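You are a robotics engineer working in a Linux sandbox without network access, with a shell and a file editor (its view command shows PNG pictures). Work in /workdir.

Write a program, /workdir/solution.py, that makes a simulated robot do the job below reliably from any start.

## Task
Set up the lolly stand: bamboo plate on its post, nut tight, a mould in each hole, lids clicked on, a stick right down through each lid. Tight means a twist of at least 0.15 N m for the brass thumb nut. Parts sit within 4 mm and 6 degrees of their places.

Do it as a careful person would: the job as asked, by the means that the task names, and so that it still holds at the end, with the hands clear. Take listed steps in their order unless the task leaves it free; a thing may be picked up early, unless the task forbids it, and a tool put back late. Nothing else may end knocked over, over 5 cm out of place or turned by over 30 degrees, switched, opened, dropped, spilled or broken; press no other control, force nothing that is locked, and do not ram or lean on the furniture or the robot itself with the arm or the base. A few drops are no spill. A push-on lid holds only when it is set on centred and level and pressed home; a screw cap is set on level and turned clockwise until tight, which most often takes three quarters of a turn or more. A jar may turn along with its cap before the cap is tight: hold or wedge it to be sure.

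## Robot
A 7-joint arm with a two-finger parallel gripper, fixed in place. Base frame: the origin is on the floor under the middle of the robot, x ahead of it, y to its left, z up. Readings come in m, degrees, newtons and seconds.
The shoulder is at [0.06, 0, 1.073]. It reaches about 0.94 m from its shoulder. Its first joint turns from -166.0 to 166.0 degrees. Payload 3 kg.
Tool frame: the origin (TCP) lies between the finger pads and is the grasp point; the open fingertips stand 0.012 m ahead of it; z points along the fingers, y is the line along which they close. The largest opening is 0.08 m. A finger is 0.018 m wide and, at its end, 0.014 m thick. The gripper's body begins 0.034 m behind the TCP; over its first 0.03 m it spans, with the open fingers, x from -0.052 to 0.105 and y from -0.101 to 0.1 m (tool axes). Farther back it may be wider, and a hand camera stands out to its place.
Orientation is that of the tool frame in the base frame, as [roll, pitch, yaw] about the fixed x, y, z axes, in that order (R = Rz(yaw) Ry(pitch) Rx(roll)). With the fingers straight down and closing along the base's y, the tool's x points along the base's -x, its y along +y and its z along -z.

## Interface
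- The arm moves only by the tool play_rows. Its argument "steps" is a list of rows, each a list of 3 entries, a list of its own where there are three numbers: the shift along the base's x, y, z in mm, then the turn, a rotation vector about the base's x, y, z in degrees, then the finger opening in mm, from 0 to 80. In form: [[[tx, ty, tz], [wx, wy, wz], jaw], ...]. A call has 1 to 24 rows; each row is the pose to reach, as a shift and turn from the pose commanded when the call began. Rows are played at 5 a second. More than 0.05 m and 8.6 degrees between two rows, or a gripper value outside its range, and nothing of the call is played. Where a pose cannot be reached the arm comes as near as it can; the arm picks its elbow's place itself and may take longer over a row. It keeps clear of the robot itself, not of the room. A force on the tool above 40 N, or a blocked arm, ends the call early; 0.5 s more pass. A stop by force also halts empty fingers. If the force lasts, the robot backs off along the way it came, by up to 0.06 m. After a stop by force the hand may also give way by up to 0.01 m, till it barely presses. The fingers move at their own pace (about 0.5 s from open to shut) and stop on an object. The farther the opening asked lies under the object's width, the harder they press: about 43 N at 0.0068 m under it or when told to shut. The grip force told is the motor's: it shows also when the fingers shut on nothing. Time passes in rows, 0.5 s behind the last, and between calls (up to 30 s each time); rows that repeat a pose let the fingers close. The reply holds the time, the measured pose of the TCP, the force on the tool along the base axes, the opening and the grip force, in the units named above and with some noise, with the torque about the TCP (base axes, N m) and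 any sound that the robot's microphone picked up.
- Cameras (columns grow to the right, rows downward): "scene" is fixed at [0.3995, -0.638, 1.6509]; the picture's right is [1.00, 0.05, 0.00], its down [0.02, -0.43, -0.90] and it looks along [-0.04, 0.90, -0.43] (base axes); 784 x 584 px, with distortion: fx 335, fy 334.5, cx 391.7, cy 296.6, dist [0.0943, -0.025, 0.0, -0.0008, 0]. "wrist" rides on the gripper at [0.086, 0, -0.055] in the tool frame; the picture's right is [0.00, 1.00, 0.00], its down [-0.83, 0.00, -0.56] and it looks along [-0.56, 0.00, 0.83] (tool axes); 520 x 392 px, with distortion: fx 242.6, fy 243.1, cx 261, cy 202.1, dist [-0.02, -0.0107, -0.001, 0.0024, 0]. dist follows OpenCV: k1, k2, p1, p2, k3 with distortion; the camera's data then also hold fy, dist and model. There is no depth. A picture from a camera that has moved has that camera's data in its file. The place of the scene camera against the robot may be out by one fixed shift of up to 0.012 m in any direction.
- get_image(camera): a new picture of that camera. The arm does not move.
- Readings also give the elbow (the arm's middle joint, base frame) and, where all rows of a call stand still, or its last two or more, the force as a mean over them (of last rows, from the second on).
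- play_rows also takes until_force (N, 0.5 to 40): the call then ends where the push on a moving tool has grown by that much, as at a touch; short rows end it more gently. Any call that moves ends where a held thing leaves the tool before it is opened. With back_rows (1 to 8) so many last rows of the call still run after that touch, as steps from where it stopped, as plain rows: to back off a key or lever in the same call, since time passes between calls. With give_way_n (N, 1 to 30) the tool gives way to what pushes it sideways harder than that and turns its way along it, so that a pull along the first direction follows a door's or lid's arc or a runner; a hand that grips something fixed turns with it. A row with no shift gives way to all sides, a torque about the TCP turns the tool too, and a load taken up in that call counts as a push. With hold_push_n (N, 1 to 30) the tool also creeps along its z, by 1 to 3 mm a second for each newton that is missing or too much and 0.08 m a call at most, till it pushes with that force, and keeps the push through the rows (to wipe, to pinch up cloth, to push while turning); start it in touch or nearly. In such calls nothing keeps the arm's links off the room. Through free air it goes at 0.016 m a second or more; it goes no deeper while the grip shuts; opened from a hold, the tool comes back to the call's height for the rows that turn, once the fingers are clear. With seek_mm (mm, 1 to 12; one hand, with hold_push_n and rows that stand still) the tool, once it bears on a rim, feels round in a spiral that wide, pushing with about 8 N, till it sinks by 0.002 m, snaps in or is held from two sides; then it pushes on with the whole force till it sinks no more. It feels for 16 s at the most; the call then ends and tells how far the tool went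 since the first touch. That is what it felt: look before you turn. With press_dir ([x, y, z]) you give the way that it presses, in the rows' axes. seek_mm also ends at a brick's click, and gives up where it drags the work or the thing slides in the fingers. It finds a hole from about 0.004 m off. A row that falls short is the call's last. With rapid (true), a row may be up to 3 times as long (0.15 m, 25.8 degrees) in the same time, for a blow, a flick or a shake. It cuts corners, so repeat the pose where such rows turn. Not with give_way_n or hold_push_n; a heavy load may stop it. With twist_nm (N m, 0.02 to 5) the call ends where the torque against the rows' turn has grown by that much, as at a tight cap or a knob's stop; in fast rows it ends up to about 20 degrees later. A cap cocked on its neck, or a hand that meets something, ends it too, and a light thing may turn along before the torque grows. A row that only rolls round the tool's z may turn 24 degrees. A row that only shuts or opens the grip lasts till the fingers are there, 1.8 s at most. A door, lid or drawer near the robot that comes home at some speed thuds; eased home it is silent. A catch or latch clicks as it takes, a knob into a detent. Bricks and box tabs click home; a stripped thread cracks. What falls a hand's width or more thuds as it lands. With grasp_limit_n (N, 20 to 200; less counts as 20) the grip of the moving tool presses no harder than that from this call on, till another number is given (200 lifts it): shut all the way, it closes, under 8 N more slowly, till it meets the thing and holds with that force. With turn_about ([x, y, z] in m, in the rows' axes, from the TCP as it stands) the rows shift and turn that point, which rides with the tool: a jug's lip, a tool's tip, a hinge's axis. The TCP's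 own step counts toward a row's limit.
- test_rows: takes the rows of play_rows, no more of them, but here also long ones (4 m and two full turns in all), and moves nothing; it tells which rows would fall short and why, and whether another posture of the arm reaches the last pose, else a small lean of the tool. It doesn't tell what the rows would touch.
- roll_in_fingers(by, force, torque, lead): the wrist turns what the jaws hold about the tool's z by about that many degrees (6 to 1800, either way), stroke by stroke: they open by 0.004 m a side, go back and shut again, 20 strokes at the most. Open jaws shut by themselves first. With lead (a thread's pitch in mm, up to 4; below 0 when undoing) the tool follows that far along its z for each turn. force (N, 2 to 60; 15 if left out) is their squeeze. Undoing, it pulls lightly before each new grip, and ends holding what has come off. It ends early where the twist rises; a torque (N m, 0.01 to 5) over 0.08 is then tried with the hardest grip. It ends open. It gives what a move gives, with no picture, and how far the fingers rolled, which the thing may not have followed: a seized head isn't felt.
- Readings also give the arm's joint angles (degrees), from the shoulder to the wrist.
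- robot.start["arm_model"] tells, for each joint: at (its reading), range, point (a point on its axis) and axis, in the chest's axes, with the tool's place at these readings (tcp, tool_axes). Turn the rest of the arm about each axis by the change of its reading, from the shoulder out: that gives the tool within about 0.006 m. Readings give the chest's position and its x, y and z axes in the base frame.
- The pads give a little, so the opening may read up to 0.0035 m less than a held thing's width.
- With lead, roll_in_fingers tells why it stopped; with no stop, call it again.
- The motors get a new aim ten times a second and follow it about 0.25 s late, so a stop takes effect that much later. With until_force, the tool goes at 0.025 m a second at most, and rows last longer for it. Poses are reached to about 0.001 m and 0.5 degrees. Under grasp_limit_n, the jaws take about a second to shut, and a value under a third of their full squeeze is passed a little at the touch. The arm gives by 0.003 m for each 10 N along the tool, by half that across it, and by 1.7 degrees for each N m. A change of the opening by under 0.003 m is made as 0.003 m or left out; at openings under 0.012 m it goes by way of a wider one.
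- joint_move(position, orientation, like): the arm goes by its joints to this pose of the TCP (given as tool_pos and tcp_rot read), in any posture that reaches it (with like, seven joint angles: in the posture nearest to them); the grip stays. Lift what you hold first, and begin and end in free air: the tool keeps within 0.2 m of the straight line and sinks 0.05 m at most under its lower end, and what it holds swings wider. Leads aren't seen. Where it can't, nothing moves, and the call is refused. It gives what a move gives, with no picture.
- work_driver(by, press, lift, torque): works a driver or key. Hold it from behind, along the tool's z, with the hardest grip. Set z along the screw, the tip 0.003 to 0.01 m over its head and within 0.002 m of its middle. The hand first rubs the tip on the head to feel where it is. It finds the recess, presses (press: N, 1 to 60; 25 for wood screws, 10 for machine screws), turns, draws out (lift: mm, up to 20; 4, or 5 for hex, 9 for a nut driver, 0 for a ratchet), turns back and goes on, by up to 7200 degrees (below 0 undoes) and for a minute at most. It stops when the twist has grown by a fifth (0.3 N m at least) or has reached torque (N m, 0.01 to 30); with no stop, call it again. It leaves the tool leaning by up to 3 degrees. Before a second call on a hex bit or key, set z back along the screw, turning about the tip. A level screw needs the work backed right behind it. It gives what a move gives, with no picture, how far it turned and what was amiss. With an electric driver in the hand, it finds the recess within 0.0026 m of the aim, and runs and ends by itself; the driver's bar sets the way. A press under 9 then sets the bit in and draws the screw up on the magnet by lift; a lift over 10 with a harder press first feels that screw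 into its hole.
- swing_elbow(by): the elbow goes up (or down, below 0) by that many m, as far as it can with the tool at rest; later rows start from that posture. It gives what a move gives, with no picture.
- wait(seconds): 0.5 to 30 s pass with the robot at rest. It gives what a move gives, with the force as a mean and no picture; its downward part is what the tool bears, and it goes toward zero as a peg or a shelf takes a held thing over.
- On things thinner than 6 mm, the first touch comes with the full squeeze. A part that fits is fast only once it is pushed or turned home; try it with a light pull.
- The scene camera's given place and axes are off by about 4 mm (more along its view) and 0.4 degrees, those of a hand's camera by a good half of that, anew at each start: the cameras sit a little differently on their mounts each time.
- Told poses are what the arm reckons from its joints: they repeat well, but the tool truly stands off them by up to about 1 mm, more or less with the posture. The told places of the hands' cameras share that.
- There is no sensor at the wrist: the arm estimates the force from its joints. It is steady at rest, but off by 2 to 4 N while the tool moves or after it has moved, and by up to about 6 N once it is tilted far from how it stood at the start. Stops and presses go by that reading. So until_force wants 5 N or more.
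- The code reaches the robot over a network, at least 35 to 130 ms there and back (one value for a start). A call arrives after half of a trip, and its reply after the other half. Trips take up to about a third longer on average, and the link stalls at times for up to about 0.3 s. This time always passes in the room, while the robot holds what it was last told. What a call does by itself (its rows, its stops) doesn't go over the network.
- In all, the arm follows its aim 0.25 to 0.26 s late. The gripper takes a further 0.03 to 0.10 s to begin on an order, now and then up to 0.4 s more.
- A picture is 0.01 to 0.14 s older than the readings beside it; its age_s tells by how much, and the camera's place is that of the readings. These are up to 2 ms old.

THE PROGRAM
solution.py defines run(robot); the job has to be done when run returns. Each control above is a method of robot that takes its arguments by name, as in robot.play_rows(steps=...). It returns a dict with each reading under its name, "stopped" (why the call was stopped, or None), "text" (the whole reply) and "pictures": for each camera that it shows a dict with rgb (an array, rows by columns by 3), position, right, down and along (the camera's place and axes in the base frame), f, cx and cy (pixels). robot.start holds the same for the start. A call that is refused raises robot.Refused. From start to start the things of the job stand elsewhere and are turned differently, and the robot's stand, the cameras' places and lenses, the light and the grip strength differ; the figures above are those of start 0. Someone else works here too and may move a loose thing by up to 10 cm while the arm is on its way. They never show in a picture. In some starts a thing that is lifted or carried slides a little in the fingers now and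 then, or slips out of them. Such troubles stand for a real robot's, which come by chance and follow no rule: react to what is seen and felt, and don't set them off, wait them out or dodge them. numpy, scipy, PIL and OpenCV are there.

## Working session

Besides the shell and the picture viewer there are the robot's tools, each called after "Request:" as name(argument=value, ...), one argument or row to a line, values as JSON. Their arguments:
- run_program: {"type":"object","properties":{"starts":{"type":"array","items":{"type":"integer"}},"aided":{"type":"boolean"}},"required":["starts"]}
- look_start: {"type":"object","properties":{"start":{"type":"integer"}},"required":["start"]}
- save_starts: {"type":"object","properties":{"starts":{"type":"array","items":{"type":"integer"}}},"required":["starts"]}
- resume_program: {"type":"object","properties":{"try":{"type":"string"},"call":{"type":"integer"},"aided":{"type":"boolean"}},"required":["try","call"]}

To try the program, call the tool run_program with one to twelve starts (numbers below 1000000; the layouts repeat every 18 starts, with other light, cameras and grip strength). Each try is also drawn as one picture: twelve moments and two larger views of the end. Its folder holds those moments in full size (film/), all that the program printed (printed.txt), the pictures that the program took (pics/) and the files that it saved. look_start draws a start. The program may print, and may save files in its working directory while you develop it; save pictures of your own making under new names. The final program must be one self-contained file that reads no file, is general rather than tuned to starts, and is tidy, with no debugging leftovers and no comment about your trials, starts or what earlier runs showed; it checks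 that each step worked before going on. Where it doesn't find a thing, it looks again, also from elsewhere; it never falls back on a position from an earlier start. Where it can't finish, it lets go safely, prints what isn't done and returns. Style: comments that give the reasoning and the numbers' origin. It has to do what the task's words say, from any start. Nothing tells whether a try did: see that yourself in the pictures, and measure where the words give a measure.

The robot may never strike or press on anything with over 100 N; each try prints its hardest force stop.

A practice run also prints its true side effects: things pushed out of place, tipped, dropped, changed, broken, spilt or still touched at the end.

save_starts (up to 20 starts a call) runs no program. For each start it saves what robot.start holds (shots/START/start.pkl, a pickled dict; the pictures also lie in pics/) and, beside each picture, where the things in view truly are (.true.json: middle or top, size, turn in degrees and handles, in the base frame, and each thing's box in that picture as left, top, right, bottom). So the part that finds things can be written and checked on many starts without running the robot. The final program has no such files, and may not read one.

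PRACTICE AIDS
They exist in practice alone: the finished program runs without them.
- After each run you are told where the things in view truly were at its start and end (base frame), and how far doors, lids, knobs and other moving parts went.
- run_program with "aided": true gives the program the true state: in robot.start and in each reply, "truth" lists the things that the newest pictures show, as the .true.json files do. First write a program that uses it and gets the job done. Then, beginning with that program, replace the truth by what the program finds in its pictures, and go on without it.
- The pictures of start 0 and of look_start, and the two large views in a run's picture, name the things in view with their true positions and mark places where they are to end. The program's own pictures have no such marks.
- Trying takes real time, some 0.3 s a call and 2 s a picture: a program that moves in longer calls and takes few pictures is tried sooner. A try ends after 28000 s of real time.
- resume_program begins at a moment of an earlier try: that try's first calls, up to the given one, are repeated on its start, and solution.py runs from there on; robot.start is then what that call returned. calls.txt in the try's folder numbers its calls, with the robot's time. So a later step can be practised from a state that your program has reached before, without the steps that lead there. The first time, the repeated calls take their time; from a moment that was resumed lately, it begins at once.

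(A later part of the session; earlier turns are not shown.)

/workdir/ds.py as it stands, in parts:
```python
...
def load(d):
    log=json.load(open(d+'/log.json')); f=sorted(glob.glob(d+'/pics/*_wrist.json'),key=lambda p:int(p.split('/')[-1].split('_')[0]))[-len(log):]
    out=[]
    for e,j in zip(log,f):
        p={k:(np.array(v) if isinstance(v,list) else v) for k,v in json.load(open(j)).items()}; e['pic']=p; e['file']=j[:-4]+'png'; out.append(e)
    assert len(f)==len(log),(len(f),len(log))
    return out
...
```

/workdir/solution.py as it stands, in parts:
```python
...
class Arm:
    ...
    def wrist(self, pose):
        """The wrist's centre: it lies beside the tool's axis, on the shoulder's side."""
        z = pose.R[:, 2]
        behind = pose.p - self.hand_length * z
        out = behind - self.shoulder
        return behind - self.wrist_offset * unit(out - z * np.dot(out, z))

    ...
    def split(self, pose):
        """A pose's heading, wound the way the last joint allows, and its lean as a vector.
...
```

Request:
run_program(
  starts=[48,49,50,51,52,53],
)

```text
start 48: the program ran to its end; ended at 727 s after 444 calls; force stops 0; side effects: none; picture: runs/034_start48/film.png
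truly, at the start (base frame, m): lolly stand middle [0.337, 0.444, 0.933], turned 142.0 degrees; bamboo plate middle [0.238, 0.38, 0.904], turned -47.0 degrees; lolly mould middle [0.188, 0.599, 0.939], turned -35.0 degrees; lolly stick middle [0.571, 0.285, 0.967], turned 45.0 degrees; lolly mould middle [0.158, 0.531, 0.939], turned 103.0 degrees; lolly stick middle [0.548, 0.308, 0.967], turned 45.0 degrees; lolly mould middle [0.251, 0.649, 0.939], turned -178.0 degrees; lolly stick middle [0.52, 0.336, 0.967], turned 45.0 degrees; lolly mould middle [0.077, 0.621, 0.939], turned 77.0 degrees; lolly stick middle [0.495, 0.361, 0.967], turned 45.0 degrees; brass thumb nut middle [0.076, 0.518, 0.907], turned -66.0 degrees; slotted lid middle [0.38, 0.216, 0.911], turned -45.0 degrees; slotted lid middle [0.434, 0.138, 0.911], turned -52.0 degrees; slotted lid middle [0.428, 0.275, 0.911], turned -46.0 degrees; slotted lid middle [0.524, 0.215, 0.911], turned -67.0 degrees; dried date middle [0.501, 0.492, 0.915], turned -50.0 degrees
truly, at the end (base frame, m): lolly stand middle [0.334, 0.445, 0.933], turned 142.0 degrees; bamboo plate middle [0.334, 0.445, 0.95], turned -40.0 degrees; lolly mould middle [0.366, 0.419, 0.949], turned -95.0 degrees; lolly stick middle [0.263, 0.506, 0.977], turned 50.0 degrees; lolly mould middle [0.406, 0.386, 0.949], turned 93.0 degrees; lolly stick middle [0.302, 0.474, 0.976], turned 51.0 degrees; lolly mould middle [0.302, 0.473, 0.949], turned 122.0 degrees; lolly stick middle [0.366, 0.42, 0.977], turned 51.0 degrees; lolly mould middle [0.262, 0.505, 0.949], turned 16.0 degrees; lolly stick middle [0.405, 0.386, 0.976], turned 49.0 degrees; brass thumb nut middle [0.334, 0.445, 0.961], turned -87.0 degrees; slotted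 lid middle [0.366, 0.419, 0.991], turned -128.0 degrees; slotted lid middle [0.262, 0.505, 0.991], turned -130.0 degrees; slotted lid middle [0.406, 0.386, 0.991], turned -131.0 degrees; slotted lid middle [0.302, 0.473, 0.991], turned -130.0 degrees; dried date middle [0.501, 0.492, 0.915], turned -50.0 degrees
The lolly stand is set up.

start 49: the program ran to its end; ended at 847 s after 512 calls; force stops 0; side effects: none; picture: runs/034_start49/film.png
truly, at the start (base frame, m): lolly stand middle [0.328, 0.497, 0.933], turned -61.0 degrees; bamboo plate middle [0.193, 0.414, 0.904], turned -67.0 degrees; lolly mould middle [0.129, 0.662, 0.939], turned 144.0 degrees; lolly stick middle [0.535, 0.32, 0.967], turned 45.0 degrees; lolly mould middle [0.07, 0.565, 0.939], turned -23.0 degrees; lolly stick middle [0.512, 0.343, 0.967], turned 45.0 degrees; lolly mould middle [0.211, 0.696, 0.939], turned 35.0 degrees; lolly stick middle [0.485, 0.371, 0.967], turned 45.0 degrees; lolly mould middle [0.126, 0.758, 0.939], turned -136.0 degrees; lolly stick middle [0.459, 0.397, 0.967], turned 45.0 degrees; brass thumb nut middle [0.029, 0.52, 0.907], turned 31.0 degrees; slotted lid middle [0.318, 0.302, 0.911], turned -25.0 degrees; slotted lid middle [0.505, 0.242, 0.911], turned -56.0 degrees; slotted lid middle [0.414, 0.349, 0.911], turned -44.0 degrees; slotted lid middle [0.355, 0.195, 0.911], turned -34.0 degrees; dried date middle [0.466, 0.528, 0.915], turned -50.0 degrees
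truly, at the end (base frame, m): lolly stand middle [0.329, 0.497, 0.933], turned -61.0 degrees; bamboo plate middle [0.329, 0.497, 0.95], turned -61.0 degrees; lolly mould middle [0.349, 0.459, 0.949], turned -166.0 degrees; lolly stick middle [0.285, 0.578, 0.976], turned 26.0 degrees; lolly mould middle [0.31, 0.533, 0.949], turned 35.0 degrees; lolly stick middle [0.31, 0.534, 0.977], turned 28.0 degrees; lolly mould middle [0.373, 0.415, 0.949], turned 46.0 degrees; lolly stick middle [0.374, 0.415, 0.977], turned 28.0 degrees; lolly mould middle [0.284, 0.578, 0.949], turned -88.0 degrees; lolly stick middle [0.35, 0.459, 0.977], turned 28.0 degrees; brass thumb nut middle [0.329, 0.497, 0.961], turned 5.0 degrees; slotted lid middle [0.373, 0.415, 0.991], turned 29.0 degrees; slotted lid middle [0.31, 0.533, 0.991], turned 28.0 degrees; slotted lid middle [0.284, 0.578, 0.991], turned 27.0 degrees; slotted lid middle [0.349, 0.459, 0.991], turned 28.0 degrees; dried date middle [0.466, 0.528, 0.915], turned -50.0 degrees
Setback: a move ended early (stopped in row 6: the held thing left the tool; the commanded pose is now the measured one)
Setback: a move ended early (stopped in row 5: the held thing left the tool; the commanded pose is now the measured one)
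The lolly stand is set up.

start 50: the program ran to its end; ended at 829 s after 497 calls; force stops 0; side effects: none; picture: runs/034_start50/film.png
truly, at the start (base frame, m): lolly stand middle [0.329, 0.42, 0.933], turned -46.0 degrees; bamboo plate middle [0.209, 0.361, 0.904], turned -42.0 degrees; lolly mould middle [0.339, 0.567, 0.939], turned 59.0 degrees; lolly stick middle [0.571, 0.285, 0.967], turned 45.0 degrees; lolly mould middle [0.126, 0.662, 0.939], turned -10.0 degrees; lolly stick middle [0.548, 0.308, 0.967], turned 45.0 degrees; lolly mould middle [0.261, 0.595, 0.939], turned 51.0 degrees; lolly stick middle [0.52, 0.336, 0.967], turned 45.0 degrees; lolly mould middle [0.083, 0.62, 0.939], turned 130.0 degrees; lolly stick middle [0.495, 0.361, 0.967], turned 45.0 degrees; brass thumb nut middle [0.038, 0.546, 0.907], turned 124.0 degrees; slotted lid middle [0.349, 0.207, 0.911], turned -28.0 degrees; slotted lid middle [0.448, 0.178, 0.911], turned -42.0 degrees; slotted lid middle [0.439, 0.292, 0.911], turned -66.0 degrees; slotted lid middle [0.522, 0.252, 0.911], turned -51.0 degrees; dried date middle [0.501, 0.492, 0.915], turned -50.0 degrees
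truly, at the end (base frame, m): lolly stand middle [0.329, 0.42, 0.933], turned -46.0 degrees; bamboo plate middle [0.329, 0.42, 0.95], turned -46.0 degrees; lolly mould middle [0.394, 0.354, 0.949], turned 30.0 degrees; lolly stick middle [0.3, 0.451, 0.977], turned 42.0 degrees; lolly mould middle [0.3, 0.45, 0.949], turned -68.0 degrees; lolly stick middle [0.36, 0.391, 0.976], turned 46.0 degrees; lolly mould middle [0.359, 0.39, 0.949], turned -7.0 degrees; lolly stick middle [0.266, 0.486, 0.976], turned 25.0 degrees; lolly mould middle [0.265, 0.487, 0.949], turned 74.0 degrees; lolly stick middle [0.395, 0.354, 0.977], turned 34.0 degrees; brass thumb nut middle [0.329, 0.42, 0.961], turned 104.0 degrees; slotted lid middle [0.394, 0.354, 0.991], turned 35.0 degrees; slotted lid middle [0.359, 0.39, 0.991], turned -133.0 degrees; slotted lid middle [0.265, 0.487, 0.991], turned -154.0 degrees; slotted lid middle [0.3, 0.45, 0.991], turned 42.0 degrees; dried date middle [0.501, 0.492, 0.915], turned -50.0 degrees
Setback: the lid is not where it should be
Setback: a move ended early (stopped in row 9: the held thing left the tool; the commanded pose is now the measured one)
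The lolly stand is set up.

start 51: the program ran to its end; ended at 764 s after 452 calls; force stops 0; side effects: none; picture: runs/034_start51/film.png
truly, at the start (base frame, m): lolly stand middle [0.41, 0.556, 0.933], turned -47.0 degrees; bamboo plate middle [0.324, 0.43, 0.904], turned -36.0 degrees; lolly mould middle [0.177, 0.61, 0.939], turned 46.0 degrees; lolly stick middle [0.642, 0.356, 0.967], turned 45.0 degrees; lolly mould middle [0.183, 0.694, 0.939], turned 34.0 degrees; lolly stick middle [0.618, 0.379, 0.967], turned 45.0 degrees; lolly mould middle [0.32, 0.748, 0.939], turned 140.0 degrees; lolly stick middle [0.591, 0.407, 0.967], turned 45.0 degrees; lolly mould middle [0.109, 0.717, 0.939], turned -171.0 degrees; lolly stick middle [0.565, 0.432, 0.967], turned 45.0 degrees; brass thumb nut middle [0.215, 0.573, 0.907], turned 173.0 degrees; slotted lid middle [0.42, 0.26, 0.911], turned -50.0 degrees; slotted lid middle [0.501, 0.229, 0.911], turned -18.0 degrees; slotted lid middle [0.513, 0.401, 0.911], turned -63.0 degrees; slotted lid middle [0.58, 0.32, 0.911], turned -61.0 degrees
truly, at the end (base frame, m): lolly stand middle [0.409, 0.553, 0.933], turned -48.0 degrees; bamboo plate middle [0.41, 0.554, 0.95], turned -48.0 degrees; lolly mould middle [0.472, 0.486, 0.949], turned 38.0 degrees; lolly stick middle [0.348, 0.624, 0.976], turned 42.0 degrees; lolly mould middle [0.438, 0.524, 0.949], turned -25.0 degrees; lolly stick middle [0.381, 0.585, 0.976], turned 42.0 degrees; lolly mould middle [0.381, 0.584, 0.949], turned 52.0 degrees; lolly stick middle [0.438, 0.524, 0.976], turned 40.0 degrees; lolly mould middle [0.348, 0.623, 0.949], turned 132.0 degrees; lolly stick middle [0.472, 0.486, 0.976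], turned 43.0 degrees; brass thumb nut middle [0.409, 0.553, 0.961], turned 153.0 degrees; slotted lid middle [0.472, 0.486, 0.991], turned -137.0 degrees; slotted lid middle [0.381, 0.584, 0.991], turned 42.0 degrees; slotted lid middle [0.438, 0.524, 0.991], turned -140.0 degrees; slotted lid middle [0.348, 0.623, 0.991], turned 43.0 degrees; dried date middle [0.572, 0.563, 0.915], turned -50.0 degrees
The lolly stand is set up.

start 52: the program ran to its end; ended at 790 s after 465 calls; force stops 0; side effects: none; picture: runs/034_start52/film.png
truly, at the start (base frame, m): lolly stand middle [0.33, 0.564, 0.933], turned 129.0 degrees; bamboo plate middle [0.234, 0.442, 0.904], turned -51.0 degrees; lolly mould middle [0.124, 0.592, 0.939], turned 163.0 degrees; lolly stick middle [0.571, 0.355, 0.967], turned 45.0 degrees; lolly mould middle [0.015, 0.762, 0.939], turned -166.0 degrees; lolly stick middle [0.548, 0.379, 0.967], turned 45.0 degrees; lolly mould middle [0.264, 0.727, 0.939], turned 147.0 degrees; lolly stick middle [0.52, 0.406, 0.967], turned 45.0 degrees; lolly mould middle [0.151, 0.668, 0.939], turned 76.0 degrees; lolly stick middle [0.495, 0.432, 0.967], turned 45.0 degrees; brass thumb nut middle [0.03, 0.611, 0.907], turned 60.0 degrees; slotted lid middle [0.371, 0.324, 0.911], turned -60.0 degrees; slotted lid middle [0.502, 0.243, 0.911], turned -46.0 degrees; slotted lid middle [0.397, 0.393, 0.911], turned -42.0 degrees; slotted lid middle [0.506, 0.332, 0.911], turned -48.0 degrees; teaspoon middle [0.605, 0.435, 0.907], turned -37.0 degrees
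truly, at the end (base frame, m): lolly stand middle [0.329, 0.563, 0.933], turned 129.0 degrees; bamboo plate middle [0.329, 0.563, 0.95], turned -51.0 degrees; lolly mould middle [0.302, 0.595, 0.949], turned 103.0 degrees; lolly stick middle [0.357, 0.53, 0.977], turned 37.0 degrees; lolly mould middle [0.27, 0.635, 0.949], turned -157.0 degrees; lolly stick middle [0.27, 0.636, 0.976], turned 38.0 degrees; lolly mould middle [0.387, 0.49, 0.949], turned 146.0 degrees; lolly stick middle [0.303, 0.595, 0.976], turned 37.0 degrees; lolly mould middle [0.356, 0.53, 0.949], turned 15.0 degrees; lolly stick middle [0.387, 0.49, 0.976], turned 39.0 degrees; brass thumb nut middle [0.329, 0.563, 0.961], turned 30.0 degrees; slotted lid middle [0.356, 0.53, 0.991], turned -142.0 degrees; slotted lid middle [0.302, 0.595, 0.991], turned -142.0 degrees; slotted lid middle [0.387, 0.49, 0.991], turned 39.0 degrees; slotted lid middle [0.27, 0.635, 0.991], turned 38.0 degrees; dried date middle [0.501, 0.563, 0.915], turned -50.0 degrees
Setback: no loose mould can be seen and gripped
The lolly stand is set up.

start 53: the program ran to its end; ended at 838 s after 519 calls; force stops 0; side effects: none; picture: runs/034_start53/film.png
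truly, at the start (base frame, m): lolly stand middle [0.725, 0.082, 0.933], turned -88.0 degrees; bamboo plate middle [0.631, 0.067, 0.904], turned -87.0 degrees; lolly mould middle [0.634, 0.248, 0.939], turned -98.0 degrees; lolly stick middle [0.805, -0.202, 0.967], turned 0.0 degrees; lolly mould middle [0.739, 0.317, 0.939], turned 74.0 degrees; lolly stick middle [0.805, -0.17, 0.967], turned 0.0 degrees; lolly mould middle [0.863, 0.092, 0.939], turned -63.0 degrees; lolly stick middle [0.805, -0.13, 0.967], turned 0.0 degrees; lolly mould middle [0.836, 0.275, 0.939], turned -119.0 degrees; lolly stick middle [0.805, -0.094, 0.967], turned 0.0 degrees; brass thumb nut middle [0.625, 0.303, 0.907], turned -74.0 degrees; slotted lid middle [0.614, -0.108, 0.911], turned -94.0 degrees; slotted lid middle [0.642, -0.211, 0.911], turned -93.0 degrees; slotted lid middle [0.698, -0.103, 0.911], turned -119.0 degrees; slotted lid middle [0.74, -0.226, 0.911], turned -84.0 degrees
truly, at the end (base frame, m): lolly stand middle [0.736, 0.167, 0.933], turned -87.0 degrees; bamboo plate middle [0.736, 0.167, 0.95], turned -87.0 degrees; lolly mould middle [0.74, 0.074, 0.949], turned -104.0 degrees; lolly stick middle [0.731, 0.261, 0.976], turned 2.0 degrees; lolly mould middle [0.739, 0.125, 0.949], turned 77.0 degrees; lolly stick middle [0.733, 0.209, 0.976], turned 3.0 degrees; lolly mould middle [0.733, 0.21, 0.949], turned -130.0 degrees; lolly stick middle [0.739, 0.125, 0.976], turned 5.0 degrees; lolly mould middle [0.731, 0.26, 0.949], turned 174.0 degrees; lolly stick middle [0.74, 0.074, 0.976], turned 3.0 degrees; brass thumb nut middle [0.736, 0.167, 0.961], turned -97.0 degrees; slotted lid middle [0.739, 0.125, 0.991], turned -177.0 degrees; slotted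 lid middle [0.733, 0.21, 0.991], turned -177.0 degrees; slotted lid middle [0.74, 0.074, 0.991], turned -177.0 degrees; slotted lid middle [0.731, 0.26, 0.991], turned 2.0 degrees; dried date middle [0.902, -0.006, 0.915], turned -95.0 degrees
Setback: the stand is not where it should be
Setback: no loose nut can be seen and gripped
The lolly stand is set up.
```

```bash
cd /workdir && cmp solution.py src_033/solution_033.py && python - <<'E'
import glob,cv2,json,numpy as np
ims=[]
for d in sorted(glob.glob('runs/03[34]_start*')):
    P=sorted(glob.glob(d+'/pics/*wrist.png')); im=cv2.imread(P[-1])[110:370,90:430]; im=cv2.resize(im,(255,195),interpolation=cv2.INTER_AREA)
    cv2.putText(im,d[-2:],(3,16),0,.6,(255,0,255),2); ims.append(im)
    C=[int(l.split()[0]) for l in open(d+'/calls.txt') if 'get_image' in l]; P=P[-len(C):]
    J=[json.load(open(p[:-4]+'.json')) for p in P]
    k=[i for i in range(1,len(C)) if abs(J[i]['position'][2]-1.023)<0.003 and i<60]
    print(d[-2:],C[k[-1]]+2,end='; ')
cv2.imwrite('v/m.png',np.vstack([np.hstack(ims[i:i+6]) for i in (0,6,12)]))
E
```

```text
36 171; 37 173; 38 194; 39 191; 40 202; 41 157; 42 201; 43 190; 44 167; 45 200; 46 146; 47 171; 48 209; 49 178; 50 189; 51 172; 52 190; 53 192; 
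```

View /workdir/v/m.png

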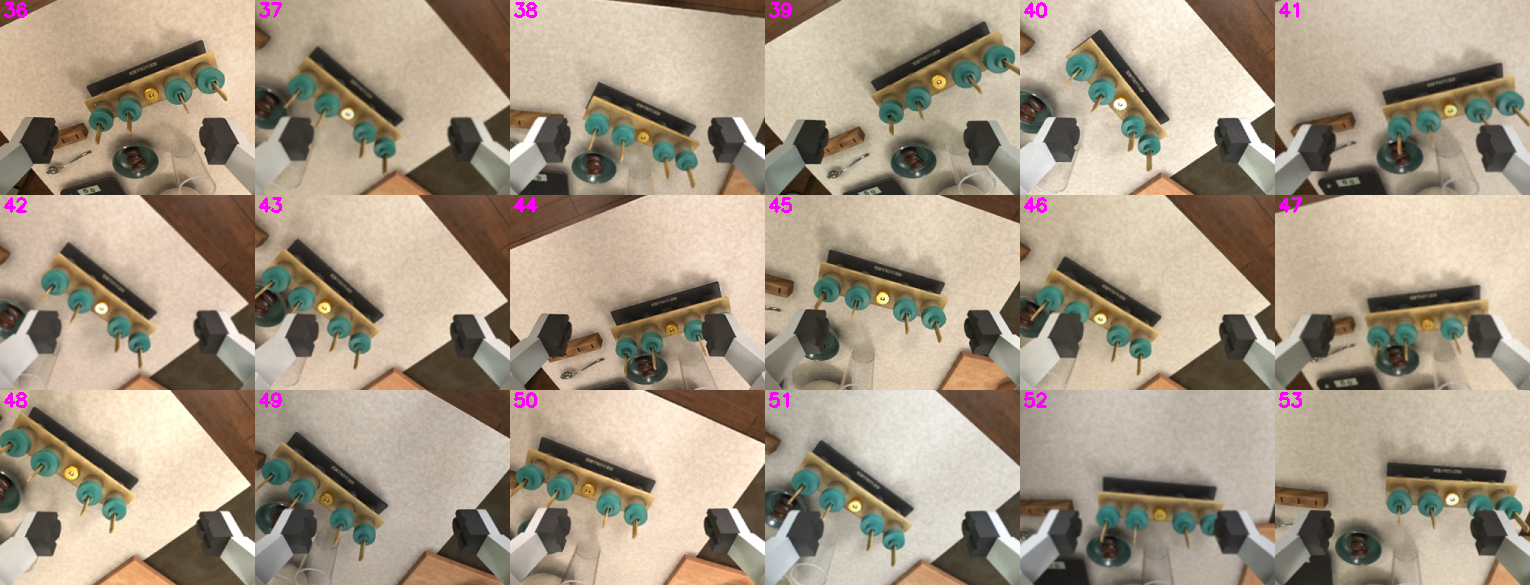

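```bash
cd /workdir && cmp solution.py src_033/solution_033.py && echo same && wc -l solution.py && grep -n "def " solution.py | head -150 && ls; ls tries 2>/dev/null | tail -20
```

```text
same
2055 solution.py
54:def turn(vector):
59:def turn_vector(matrix):
63:def turn_between(a, b):
69:def unit(v):
73:def wrap(angle, period=360.0):
77:def bearing(v):
81:def apart(a, b):
91:    def __matmul__(self, other):
94:    def __call__(self, points):
97:    def inverse(self):
100:    def shifted(self, by):
103:    def raised(self, by):
106:    def at_height(self, z):
109:    def is_near(self, other, distance, angle):
114:    def yaw(self):
118:    def lean(self):
122:def upright(x=0.0, y=0.0, z=0.0, yaw=0.0):
126:def turned(vector):
130:def hand_axes(heading, tilt=0.0):
135:def circle(radius, z, count=36):
140:def box(x, y, z, step=np.inf):
147:def slab(size):
160:    def __init__(self, robot):
177:    def pose(self):
182:    def opening(self):
185:    def note(self, reading, aim):
192:    def wrist(self, pose):
199:    def spare_reach(self, pose):
202:    def split(self, pose):
212:    def spare_roll(self, pose):
218:    def bend(self, pose):
226:    def reaches(self, pose):
232:    def drawn_in(self, pose):
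238:    def between(self, start, end, step):
252:    def rows(self, poses):
256:    def play(self, poses, **options):
269:    def move(self, *stations, step=ROW_SHIFT):
285:    def roll(self, angle, step=ROW_ROLL, **options):
298:    def untwist(self):
312:    def feel(self, end, force=6.0, step=0.003):
322:    def set_jaw(self, opening, gently=False):
338:    def corners(self):
342:    def beside(self, points):
347:    def distance(self, points):
352:    def contains(self, points, margin=0.0):
356:def finger(opening, side, step=np.inf):
364:def hand_points(opening):
379:def clearance(points, blocks):
401:def sample(image, pixels, how=cv2.INTER_LINEAR):
407:def slopes(image, blur):
420:    def __init__(self, eye, picture, hand, opening, held=None):
431:    def balanced(rgb):
440:    def tint(self, name):
445:    def slope(self, name):
451:    def camera(self):
454:    def project(self, points):
467:    def masked(self, mask, bodies):
475:    def past_hand(self):
482:    def past_load(self):
512:    def solids(self):
516:    def points(self):
520:def lathed(*profile):
524:def face(length, width, z):
528:def block_of(size):
571:    def shape(self):
575:    def middle(self):
579:    def top(self):
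583:    def body(self):
587:    def fallen(self):
591:    def elevation(self):
595:    def astray(self):
602:    def reversed(self):
606:    def is_same(self, other):
611:    def blocks(self):
622:def polygon_points(flat, points, spacing, most=200):
636:def agreement(slope, normals, contour):
649:    def __init__(self, view, thing, contour, blocks, mask):
675:    def slopes_at(self, offsets):
679:    def score(self, shifts):
684:    def confirmed(self):
688:    def edges(self, reach):
704:def traces_of(thing, view, blocks=(), in_hand=False):
710:def support(thing, views, blocks=(), in_hand=False, presumed=0.0):
717:def snugness(thing, views, blocks):
726:def freedom(shift, spin=(0, 0, 0), axes=np.eye(3)):
732:def moved(pose, motion, pivot):
737:def least_misfit(misfit, weights, start, tolerance):
748:def fit(thing, views, motions, blocks=(), search=10, in_hand=False, eye=None):
759:    def placed(q):
764:    def misfit(q):
808:    def pose(self, x, y, yaw):
827:    def __init__(self, centre, radius, cell):
831:    def place(self, row, column):
834:    def pixels(self, view, z):
840:    def edge_field(self, views, contour, z, blocks):
855:    def stencil(self, contour, axes):
867:def guesses(rest, views, centre, radius, count, blocks=(), before=()):
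869:    def matched(image, stencil):
893:def slot_found(lid, views):
895:    def score(thing):
904:def find(rest, views, centre, radius, blocks=()):
912:def plausible(things, blocks):
914:    def free(thing):
921:def surest(things, count=1):
932:def squared(thing, within):
945:def grounded(thing):
949:def settled(thing, views, blocks):
961:def fit_stray(starts, views, blocks, search):
963:    def merit(thing):       # most things rest on the worktop, and none sinks into it
973:def marked_points(views, marks, centre, radius, blocks):
990:def stray_discs(kind, views, centre, radius, blocks):
1008:def stray_moulds(views, before, centre, radius, blocks):
1016:def wedged_moulds(seated, views, blocks):
1024:def longest_line(points, random):
1042:def stray_sticks(views, centre, radius, blocks):
1069:    def __init__(self):
1078:    def missing(self):
1081:    def seated(self, kind, x=0.0, yaw=None):
1085:    def all_loose(self, kind):
1088:    def blocks_on(self, stand):
1093:    def blocks(self, but=None):
1100:    def forget(self, thing):
1103:    def locate_stand(self, views):
1115:    def standing(self, kind, known, views):
1127:    def strays(self, kind, known, views):
1147:    def review(self, views):
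1166:    def update(self, views, held):
1202:    def tilt(self):
1207:def over_worktop(hand, jaw):
1213:def grip_places(thing):
1223:def grasps(thing):
1247:def resting_poses(places, thing, grasp):
1270:def strain(arm, hand, jaw, lift, blocks):
1283:def best_target(arm, grasp, targets, lift, blocks, start):
1295:def best_grasp(arm, thing, targets_of, lift, blocks, failed):
1312:def best_drag(arm, thing, blocks, free, failed):
1314:    def crowding(point):        # the wide hand is hindered by high things, and far out by its reach
1319:    def along(shift):
1359:    def __init__(self, robot):
1368:    def grasp(self):
1372:    def outline(self, hand):
1380:    def lacking(self, hand):
1387:    def cleared(self, hand):
1390:    def cruising(self, hand):
1395:    def route(self, *stations):
1416:    def travel(self, goal):
1425:    def rise(self):
1434:    def holds(self, width):
1438:    def notice_loss(self):
1444:    def look(self):
build.py
cal0.npy
code_a.txt
code_light.txt
code_slow.txt
dev.py
ds.py
ed.py
lg.sh
lint.py
lq.sh
ls_starts.py
m.py
meas.py
meas2.py
mech.py
mk_res.py
mont.py
o0.txt
o1.txt
pics
rep.sh
runs
rw.sh
shots
show.py
slides.py
solution.py
src
src_013
src_020
src_033
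start0
starts.txt
t1.py
t10.py
t11.py
t12.py
t13.py
t14.py
t15.py
t16.py
t17.py
t18.py
t19.py
t2.py
t20.py
t21.py
t22.py
t23.py
t24.py
t25.py
t26.py
t27.py
t28.py
t29.py
t3.py
t30.py
t31.py
t32.py
t33.py
t34.py
t35.py
t36.py
t37.py
t38.py
t39.py
t4.py
t5.py
t6.py
t7.py
t8.py
t9.py
v
```

```bash
cd /workdir && sed -n 1,53p solution.py && sed -n 155,330p solution.py
```

```text
"""Sets up the lolly stand: plate, nut, four moulds, four lids, four sticks.

All measuring is done with the wrist camera, whose mounting is first calibrated on the
plate. Every part goes through the same cycle: look, plan a grasp that also suits the
placing, look again from close by, grip, measure the part in the hand, measure its place,
lower it by feel, and check the result. A cycle that fails begins again with a fresh look.

Lengths are in metres and angles in degrees unless a name says otherwise.
"""
from collections import Counter
from contextlib import suppress
from dataclasses import dataclass, replace
from functools import cached_property, lru_cache, partial
from itertools import product, takewhile

import cv2
import numpy as np
from scipy import ndimage
from scipy.spatial import cKDTree
from scipy.spatial.transform import Rotation

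# ---------------------------------------------------------------------------- the kit
# Measured sizes of the parts. A part's frame has its origin in the middle of its foot,
# z up its axis and x along its length (plate, stand), slot (lid) or width (stick).
WORKTOP = 0.900                          # standard height of a kitchen worktop
BASE = (0.244, 0.072, 0.010)             # the stand's dark foot
POST_WIDTH, SHOULDER, STUD_TOP = 0.022, 0.046, 0.067
PLATE = (0.240, 0.054, 0.008)
HOLES, HOLE_RADIUS = (-0.093, -0.042, 0.042, 0.093), 0.0182
NUT_RADIUS, NUT_HEIGHT = 0.0135, 0.015
PITCH, THREAD = 0.001, 0.006             # M6, and the length over which the nut runs on it
MOULD_RADIUS, MOULD_HEIGHT, MOULD_FLOOR = 0.0175, 0.078, 0.004
LID_RADIUS, LID_HEIGHT, LID_OVERLAP = 0.021, 0.022, 0.008
STICK = (0.010, 0.003, 0.125)
RACK, RACK_FLOOR, RACK_SLOTS = (0.139, 0.027, 0.027), 0.004, (-0.054, -0.018, 0.018, 0.054)
GLASS_RADIUS, GLASS_HEIGHT = 0.036, 0.109                # a tumbler and a saucer,
DISH_RADIUS, DISH_HEIGHT = 0.055, 0.025                  # both to be kept clear of

# Height of each part's foot over the stand's foot, once it is home.
SEAT = {"plate": SHOULDER, "nut": SHOULDER + PLATE[2], "mould": BASE[2],
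        "lid": BASE[2] + MOULD_HEIGHT - LID_OVERLAP, "stick": BASE[2] + MOULD_FLOOR}
GRIP_WIDTH = {"plate": PLATE[1], "nut": 2 * NUT_RADIUS, "mould": 2 * MOULD_RADIUS,
              "lid": 2 * LID_RADIUS, "stick": STICK[1]}
ROUND = ("nut", "mould", "lid")
STEPS = [("plate", 0.0), ("nut", 0.0), *product(("mould", "lid", "stick"), HOLES)]
UP = np.array([0.0, 0.0, 1.0])


class Setback(Exception):
    """A step did not work; it may be tried again after a fresh look."""


# ---------------------------------------------------------------------------- geometry
    ROW_SHIFT, ROW_TURN, ROW_ROLL = 0.045, 8.0, 22.0        # a little inside the row limits
    MAX_ROWS = 22               # so a call turns by under 180 degrees, where vectors wrap
    REACH_MARGIN = 0.008        # at full stretch the elbow may lock the wrong way
    FOLDED = 0.19               # the elbow's stop keeps the wrist nearly this far from the shoulder

    def __init__(self, robot):
        self.robot = robot
        self.reading = robot.start
        self.aim = self.pose
        self.jaw = min(0.08, self.opening)
        self.sounds = ""
        self.barred = []        # slanting poses that the wrist has failed to reach
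        model = robot.start["arm_model"]
        points, tcp = np.array(model["point"]), np.array(model["tcp"])
        self.shoulder = points[1] + robot.start["chest position"]
        self.links = [np.linalg.norm(points[3] - points[i]) for i in (1, 5)]
        self.stretch = sum(self.links)
        self.hand_length = np.dot(tcp - points[5], model["axis"][6])
        self.wrist_offset = np.linalg.norm(np.cross(tcp - points[5], model["axis"][6]))
        self.roll_range = model["range"][6]

    @property
    def pose(self):
        axes = Rotation.from_euler("xyz", self.reading["tcp_rot"], degrees=True).as_matrix()
        return Pose(np.array(self.reading["tool_pos"]), axes)

    @property
    def opening(self):
        return self.reading["opening"]

    def note(self, reading, aim):
        """Takes in the reply to a move towards aim. Returns why it stopped early, or None."""
        self.reading = reading
        self.aim = self.pose if reading["stopped"] else aim
        self.sounds += "".join(s for s in reading["text"].splitlines() if s.startswith("heard"))
        return reading["stopped"]

    def wrist(self, pose):
        """The wrist's centre: it lies beside the tool's axis, on the shoulder's side."""
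        z = pose.R[:, 2]
        behind = pose.p - self.hand_length * z
        out = behind - self.shoulder
        return behind - self.wrist_offset * unit(out - z * np.dot(out, z))

    def spare_reach(self, pose):
        return self.stretch - np.linalg.norm(self.wrist(pose) - self.shoulder)

    def split(self, pose):
        """A pose's heading, wound the way the last joint allows, and its lean as a vector.

        With the fingers down that joint reads the bearing of the tool less its heading.
        """
        lean = turn_between(-UP, pose.R[:, 2])
        heading = bearing(-(lean.T @ pose.R)[:, 0])
        middle = bearing(pose.p - self.shoulder) - np.mean(self.roll_range)
        return middle + wrap(heading - middle), turn([0, 0, -heading]) @ turn_vector(lean)

    def spare_roll(self, pose):
        """How far the last joint would stand from its nearer limit."""
        inward = pose.R.T @ (self.wrist(pose) - pose.p)
        low, high = self.roll_range
        return (high - low) / 2 - abs(wrap(-bearing(inward) - (low + high) / 2))

    def bend(self, pose):
        """How far the hand would bend down from the forearm. Under 12 degrees the wrist flips."""
        (upper, fore), out, z = self.links, self.wrist(pose) - self.shoulder, pose.R[:, 2]
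        span = np.linalg.norm(out)
        dip = np.arccos((fore ** 2 + span ** 2 - upper ** 2) / (2 * fore * span))
        return (np.degrees(np.arcsin(out[2] / span) - dip)
                - bearing([np.dot(z, unit(out * [1, 1, 0])), z[2]]))

    def reaches(self, pose):
        """Whether the fingers point downwards, and elbow and wrist have a little to spare."""
        return (self.REACH_MARGIN < self.spare_reach(pose) < self.stretch - self.FOLDED
                and pose.lean > 100 and self.spare_roll(pose) > 12 and self.bend(pose) > 15
                and not any(pose.is_near(other, 0.12, 25) for other in self.barred))

    def drawn_in(self, pose):
        """The pose, moved level towards the shoulder till the arm can stretch to it."""
        while self.spare_reach(pose) < self.REACH_MARGIN / 2:
            pose = pose.shifted(0.001 * unit((self.shoulder - pose.p) * [1, 1, 0]))
        return pose

    def between(self, start, end, step):
        """Rows on the straight line from start to end, turning the way the wrist can."""
        (h0, lean0), (h1, lean1) = self.split(start), self.split(end)
        angle = np.hypot(h1 - h0, np.linalg.norm(lean1 - lean0))
        count = 1 + int(max(np.linalg.norm(end.p - start.p) / step, angle / self.ROW_TURN))
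        while True:
            poses = [Pose(start.p + t * (end.p - start.p),
                          turn([0, 0, h0 + t * (h1 - h0)]) @ turn(lean0 + t * (lean1 - lean0))
                          @ hand_axes(0)) for t in np.linspace(0, 1, count + 1)]
            if all(np.linalg.norm(turn_vector(b.R @ a.R.T)) <= self.ROW_TURN
                   for a, b in zip(poses, poses[1:])):
                return poses[1:]
            count += 1

    def rows(self, poses):
        return [[(1000 * (q.p - self.aim.p)).tolist(), turn_vector(q.R @ self.aim.R.T).tolist(),
                 1000 * self.jaw] for q in poses]

    def play(self, poses, **options):
        """Plays poses as rows. Returns why the arm stopped early, or None."""
        for first in range(0, len(poses), self.MAX_ROWS):
            part = poses[first:first + self.MAX_ROWS]
            stopped = self.note(self.robot.play_rows(steps=self.rows(part), **options), part[-1])
            if stopped:
                return stopped
            if "out of reach" in self.reading["text"]:
                self.aim = self.pose
                self.barred += [pose for pose in poses[-1:] if pose.lean < 155]
                raise Setback("the arm fell short of its aim")
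        return None

    def move(self, *stations, step=ROW_SHIFT):
        """Moves through free air and makes sure that the tool arrived."""
        for _ in range(3):
            poses = []
            for start, end in zip((self.aim,) + stations, stations):
                poses += self.between(start, end, step) + [end]     # a repeat keeps corners sharp
            stopped = self.play([self.drawn_in(pose) for pose in poses])
            if stopped:
                raise Setback(f"a move ended early ({stopped})")
            miss = self.pose.p - self.aim.p
            if np.linalg.norm(miss) < 0.0015:
                self.aim = self.aim.shifted(0.3 * miss)     # keeps small errors from adding up
                return
            self.aim, stations = self.pose, stations[-1:]
        raise Setback("the arm does not settle on its aim")

    def roll(self, angle, step=ROW_ROLL, **options):
        """Turns the tool clockwise about its own axis. Returns why it stopped early, or None."""
        count = int(np.ceil(abs(angle) / step))
        for first in range(0, count, self.MAX_ROWS):
            turns = np.outer(1 + np.arange(min(count - first, self.MAX_ROWS)),
                             self.aim.R[:, 2] * angle / count)
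            rows = [[[0, 0, 0], vector.tolist(), 1000 * self.jaw] for vector in turns]
            stopped = self.note(self.robot.play_rows(steps=rows, **options),
                                Pose(self.aim.p, turn(turns[-1]) @ self.aim.R))
            if stopped:
                return stopped
        return None

    def untwist(self):
        """With the upper arm upright, joints one and three can wind up against each other."""
        angles, pose = list(self.reading["joint angles"]), self.pose
        if abs(angles[2]) > 50:
            heading = self.split(pose)[0]
            angles[0], angles[2], angles[4] = bearing(pose.p - self.shoulder), 0, 0
            angles[6] = angles[0] - heading
            if pose.lean < 150:     # a strong slant may have no plainer posture
                pose = self.drawn_in(Pose(pose.p, hand_axes(heading)))
            with suppress(self.robot.Refused):
                self.note(self.robot.joint_move(
                    position=pose.p.tolist(), like=[float(angle) for angle in angles],
                    orientation=Rotation.from_matrix(pose.R).as_euler("xyz", True).tolist()), pose)

    def feel(self, end, force=6.0, step=0.003):
        """Moves straight to end, or till the push has grown by force. True at a touch."""
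        start = self.aim
        stopped = self.play(self.between(start, end, step), until_force=force)
        if stopped:
            # After a touch the commanded pose lies on the line, as far as the tool got.
            way = unit(end.p - start.p)
            self.aim = Pose(start.p + way * np.dot(self.pose.p - start.p, way), end.R)
        return bool(stopped)

    def set_jaw(self, opening, gently=False):
        """Opens or shuts the fingers, which may begin up to 0.5 s late."""
        self.jaw = float(np.clip(opening, 0, 0.08))
        self.play([self.aim] * 3, grasp_limit_n=20 if gently else 200)      # the least, or none


# ---------------------------------------------------------------------------- clearance
@dataclass(eq=False)
class Block:
```

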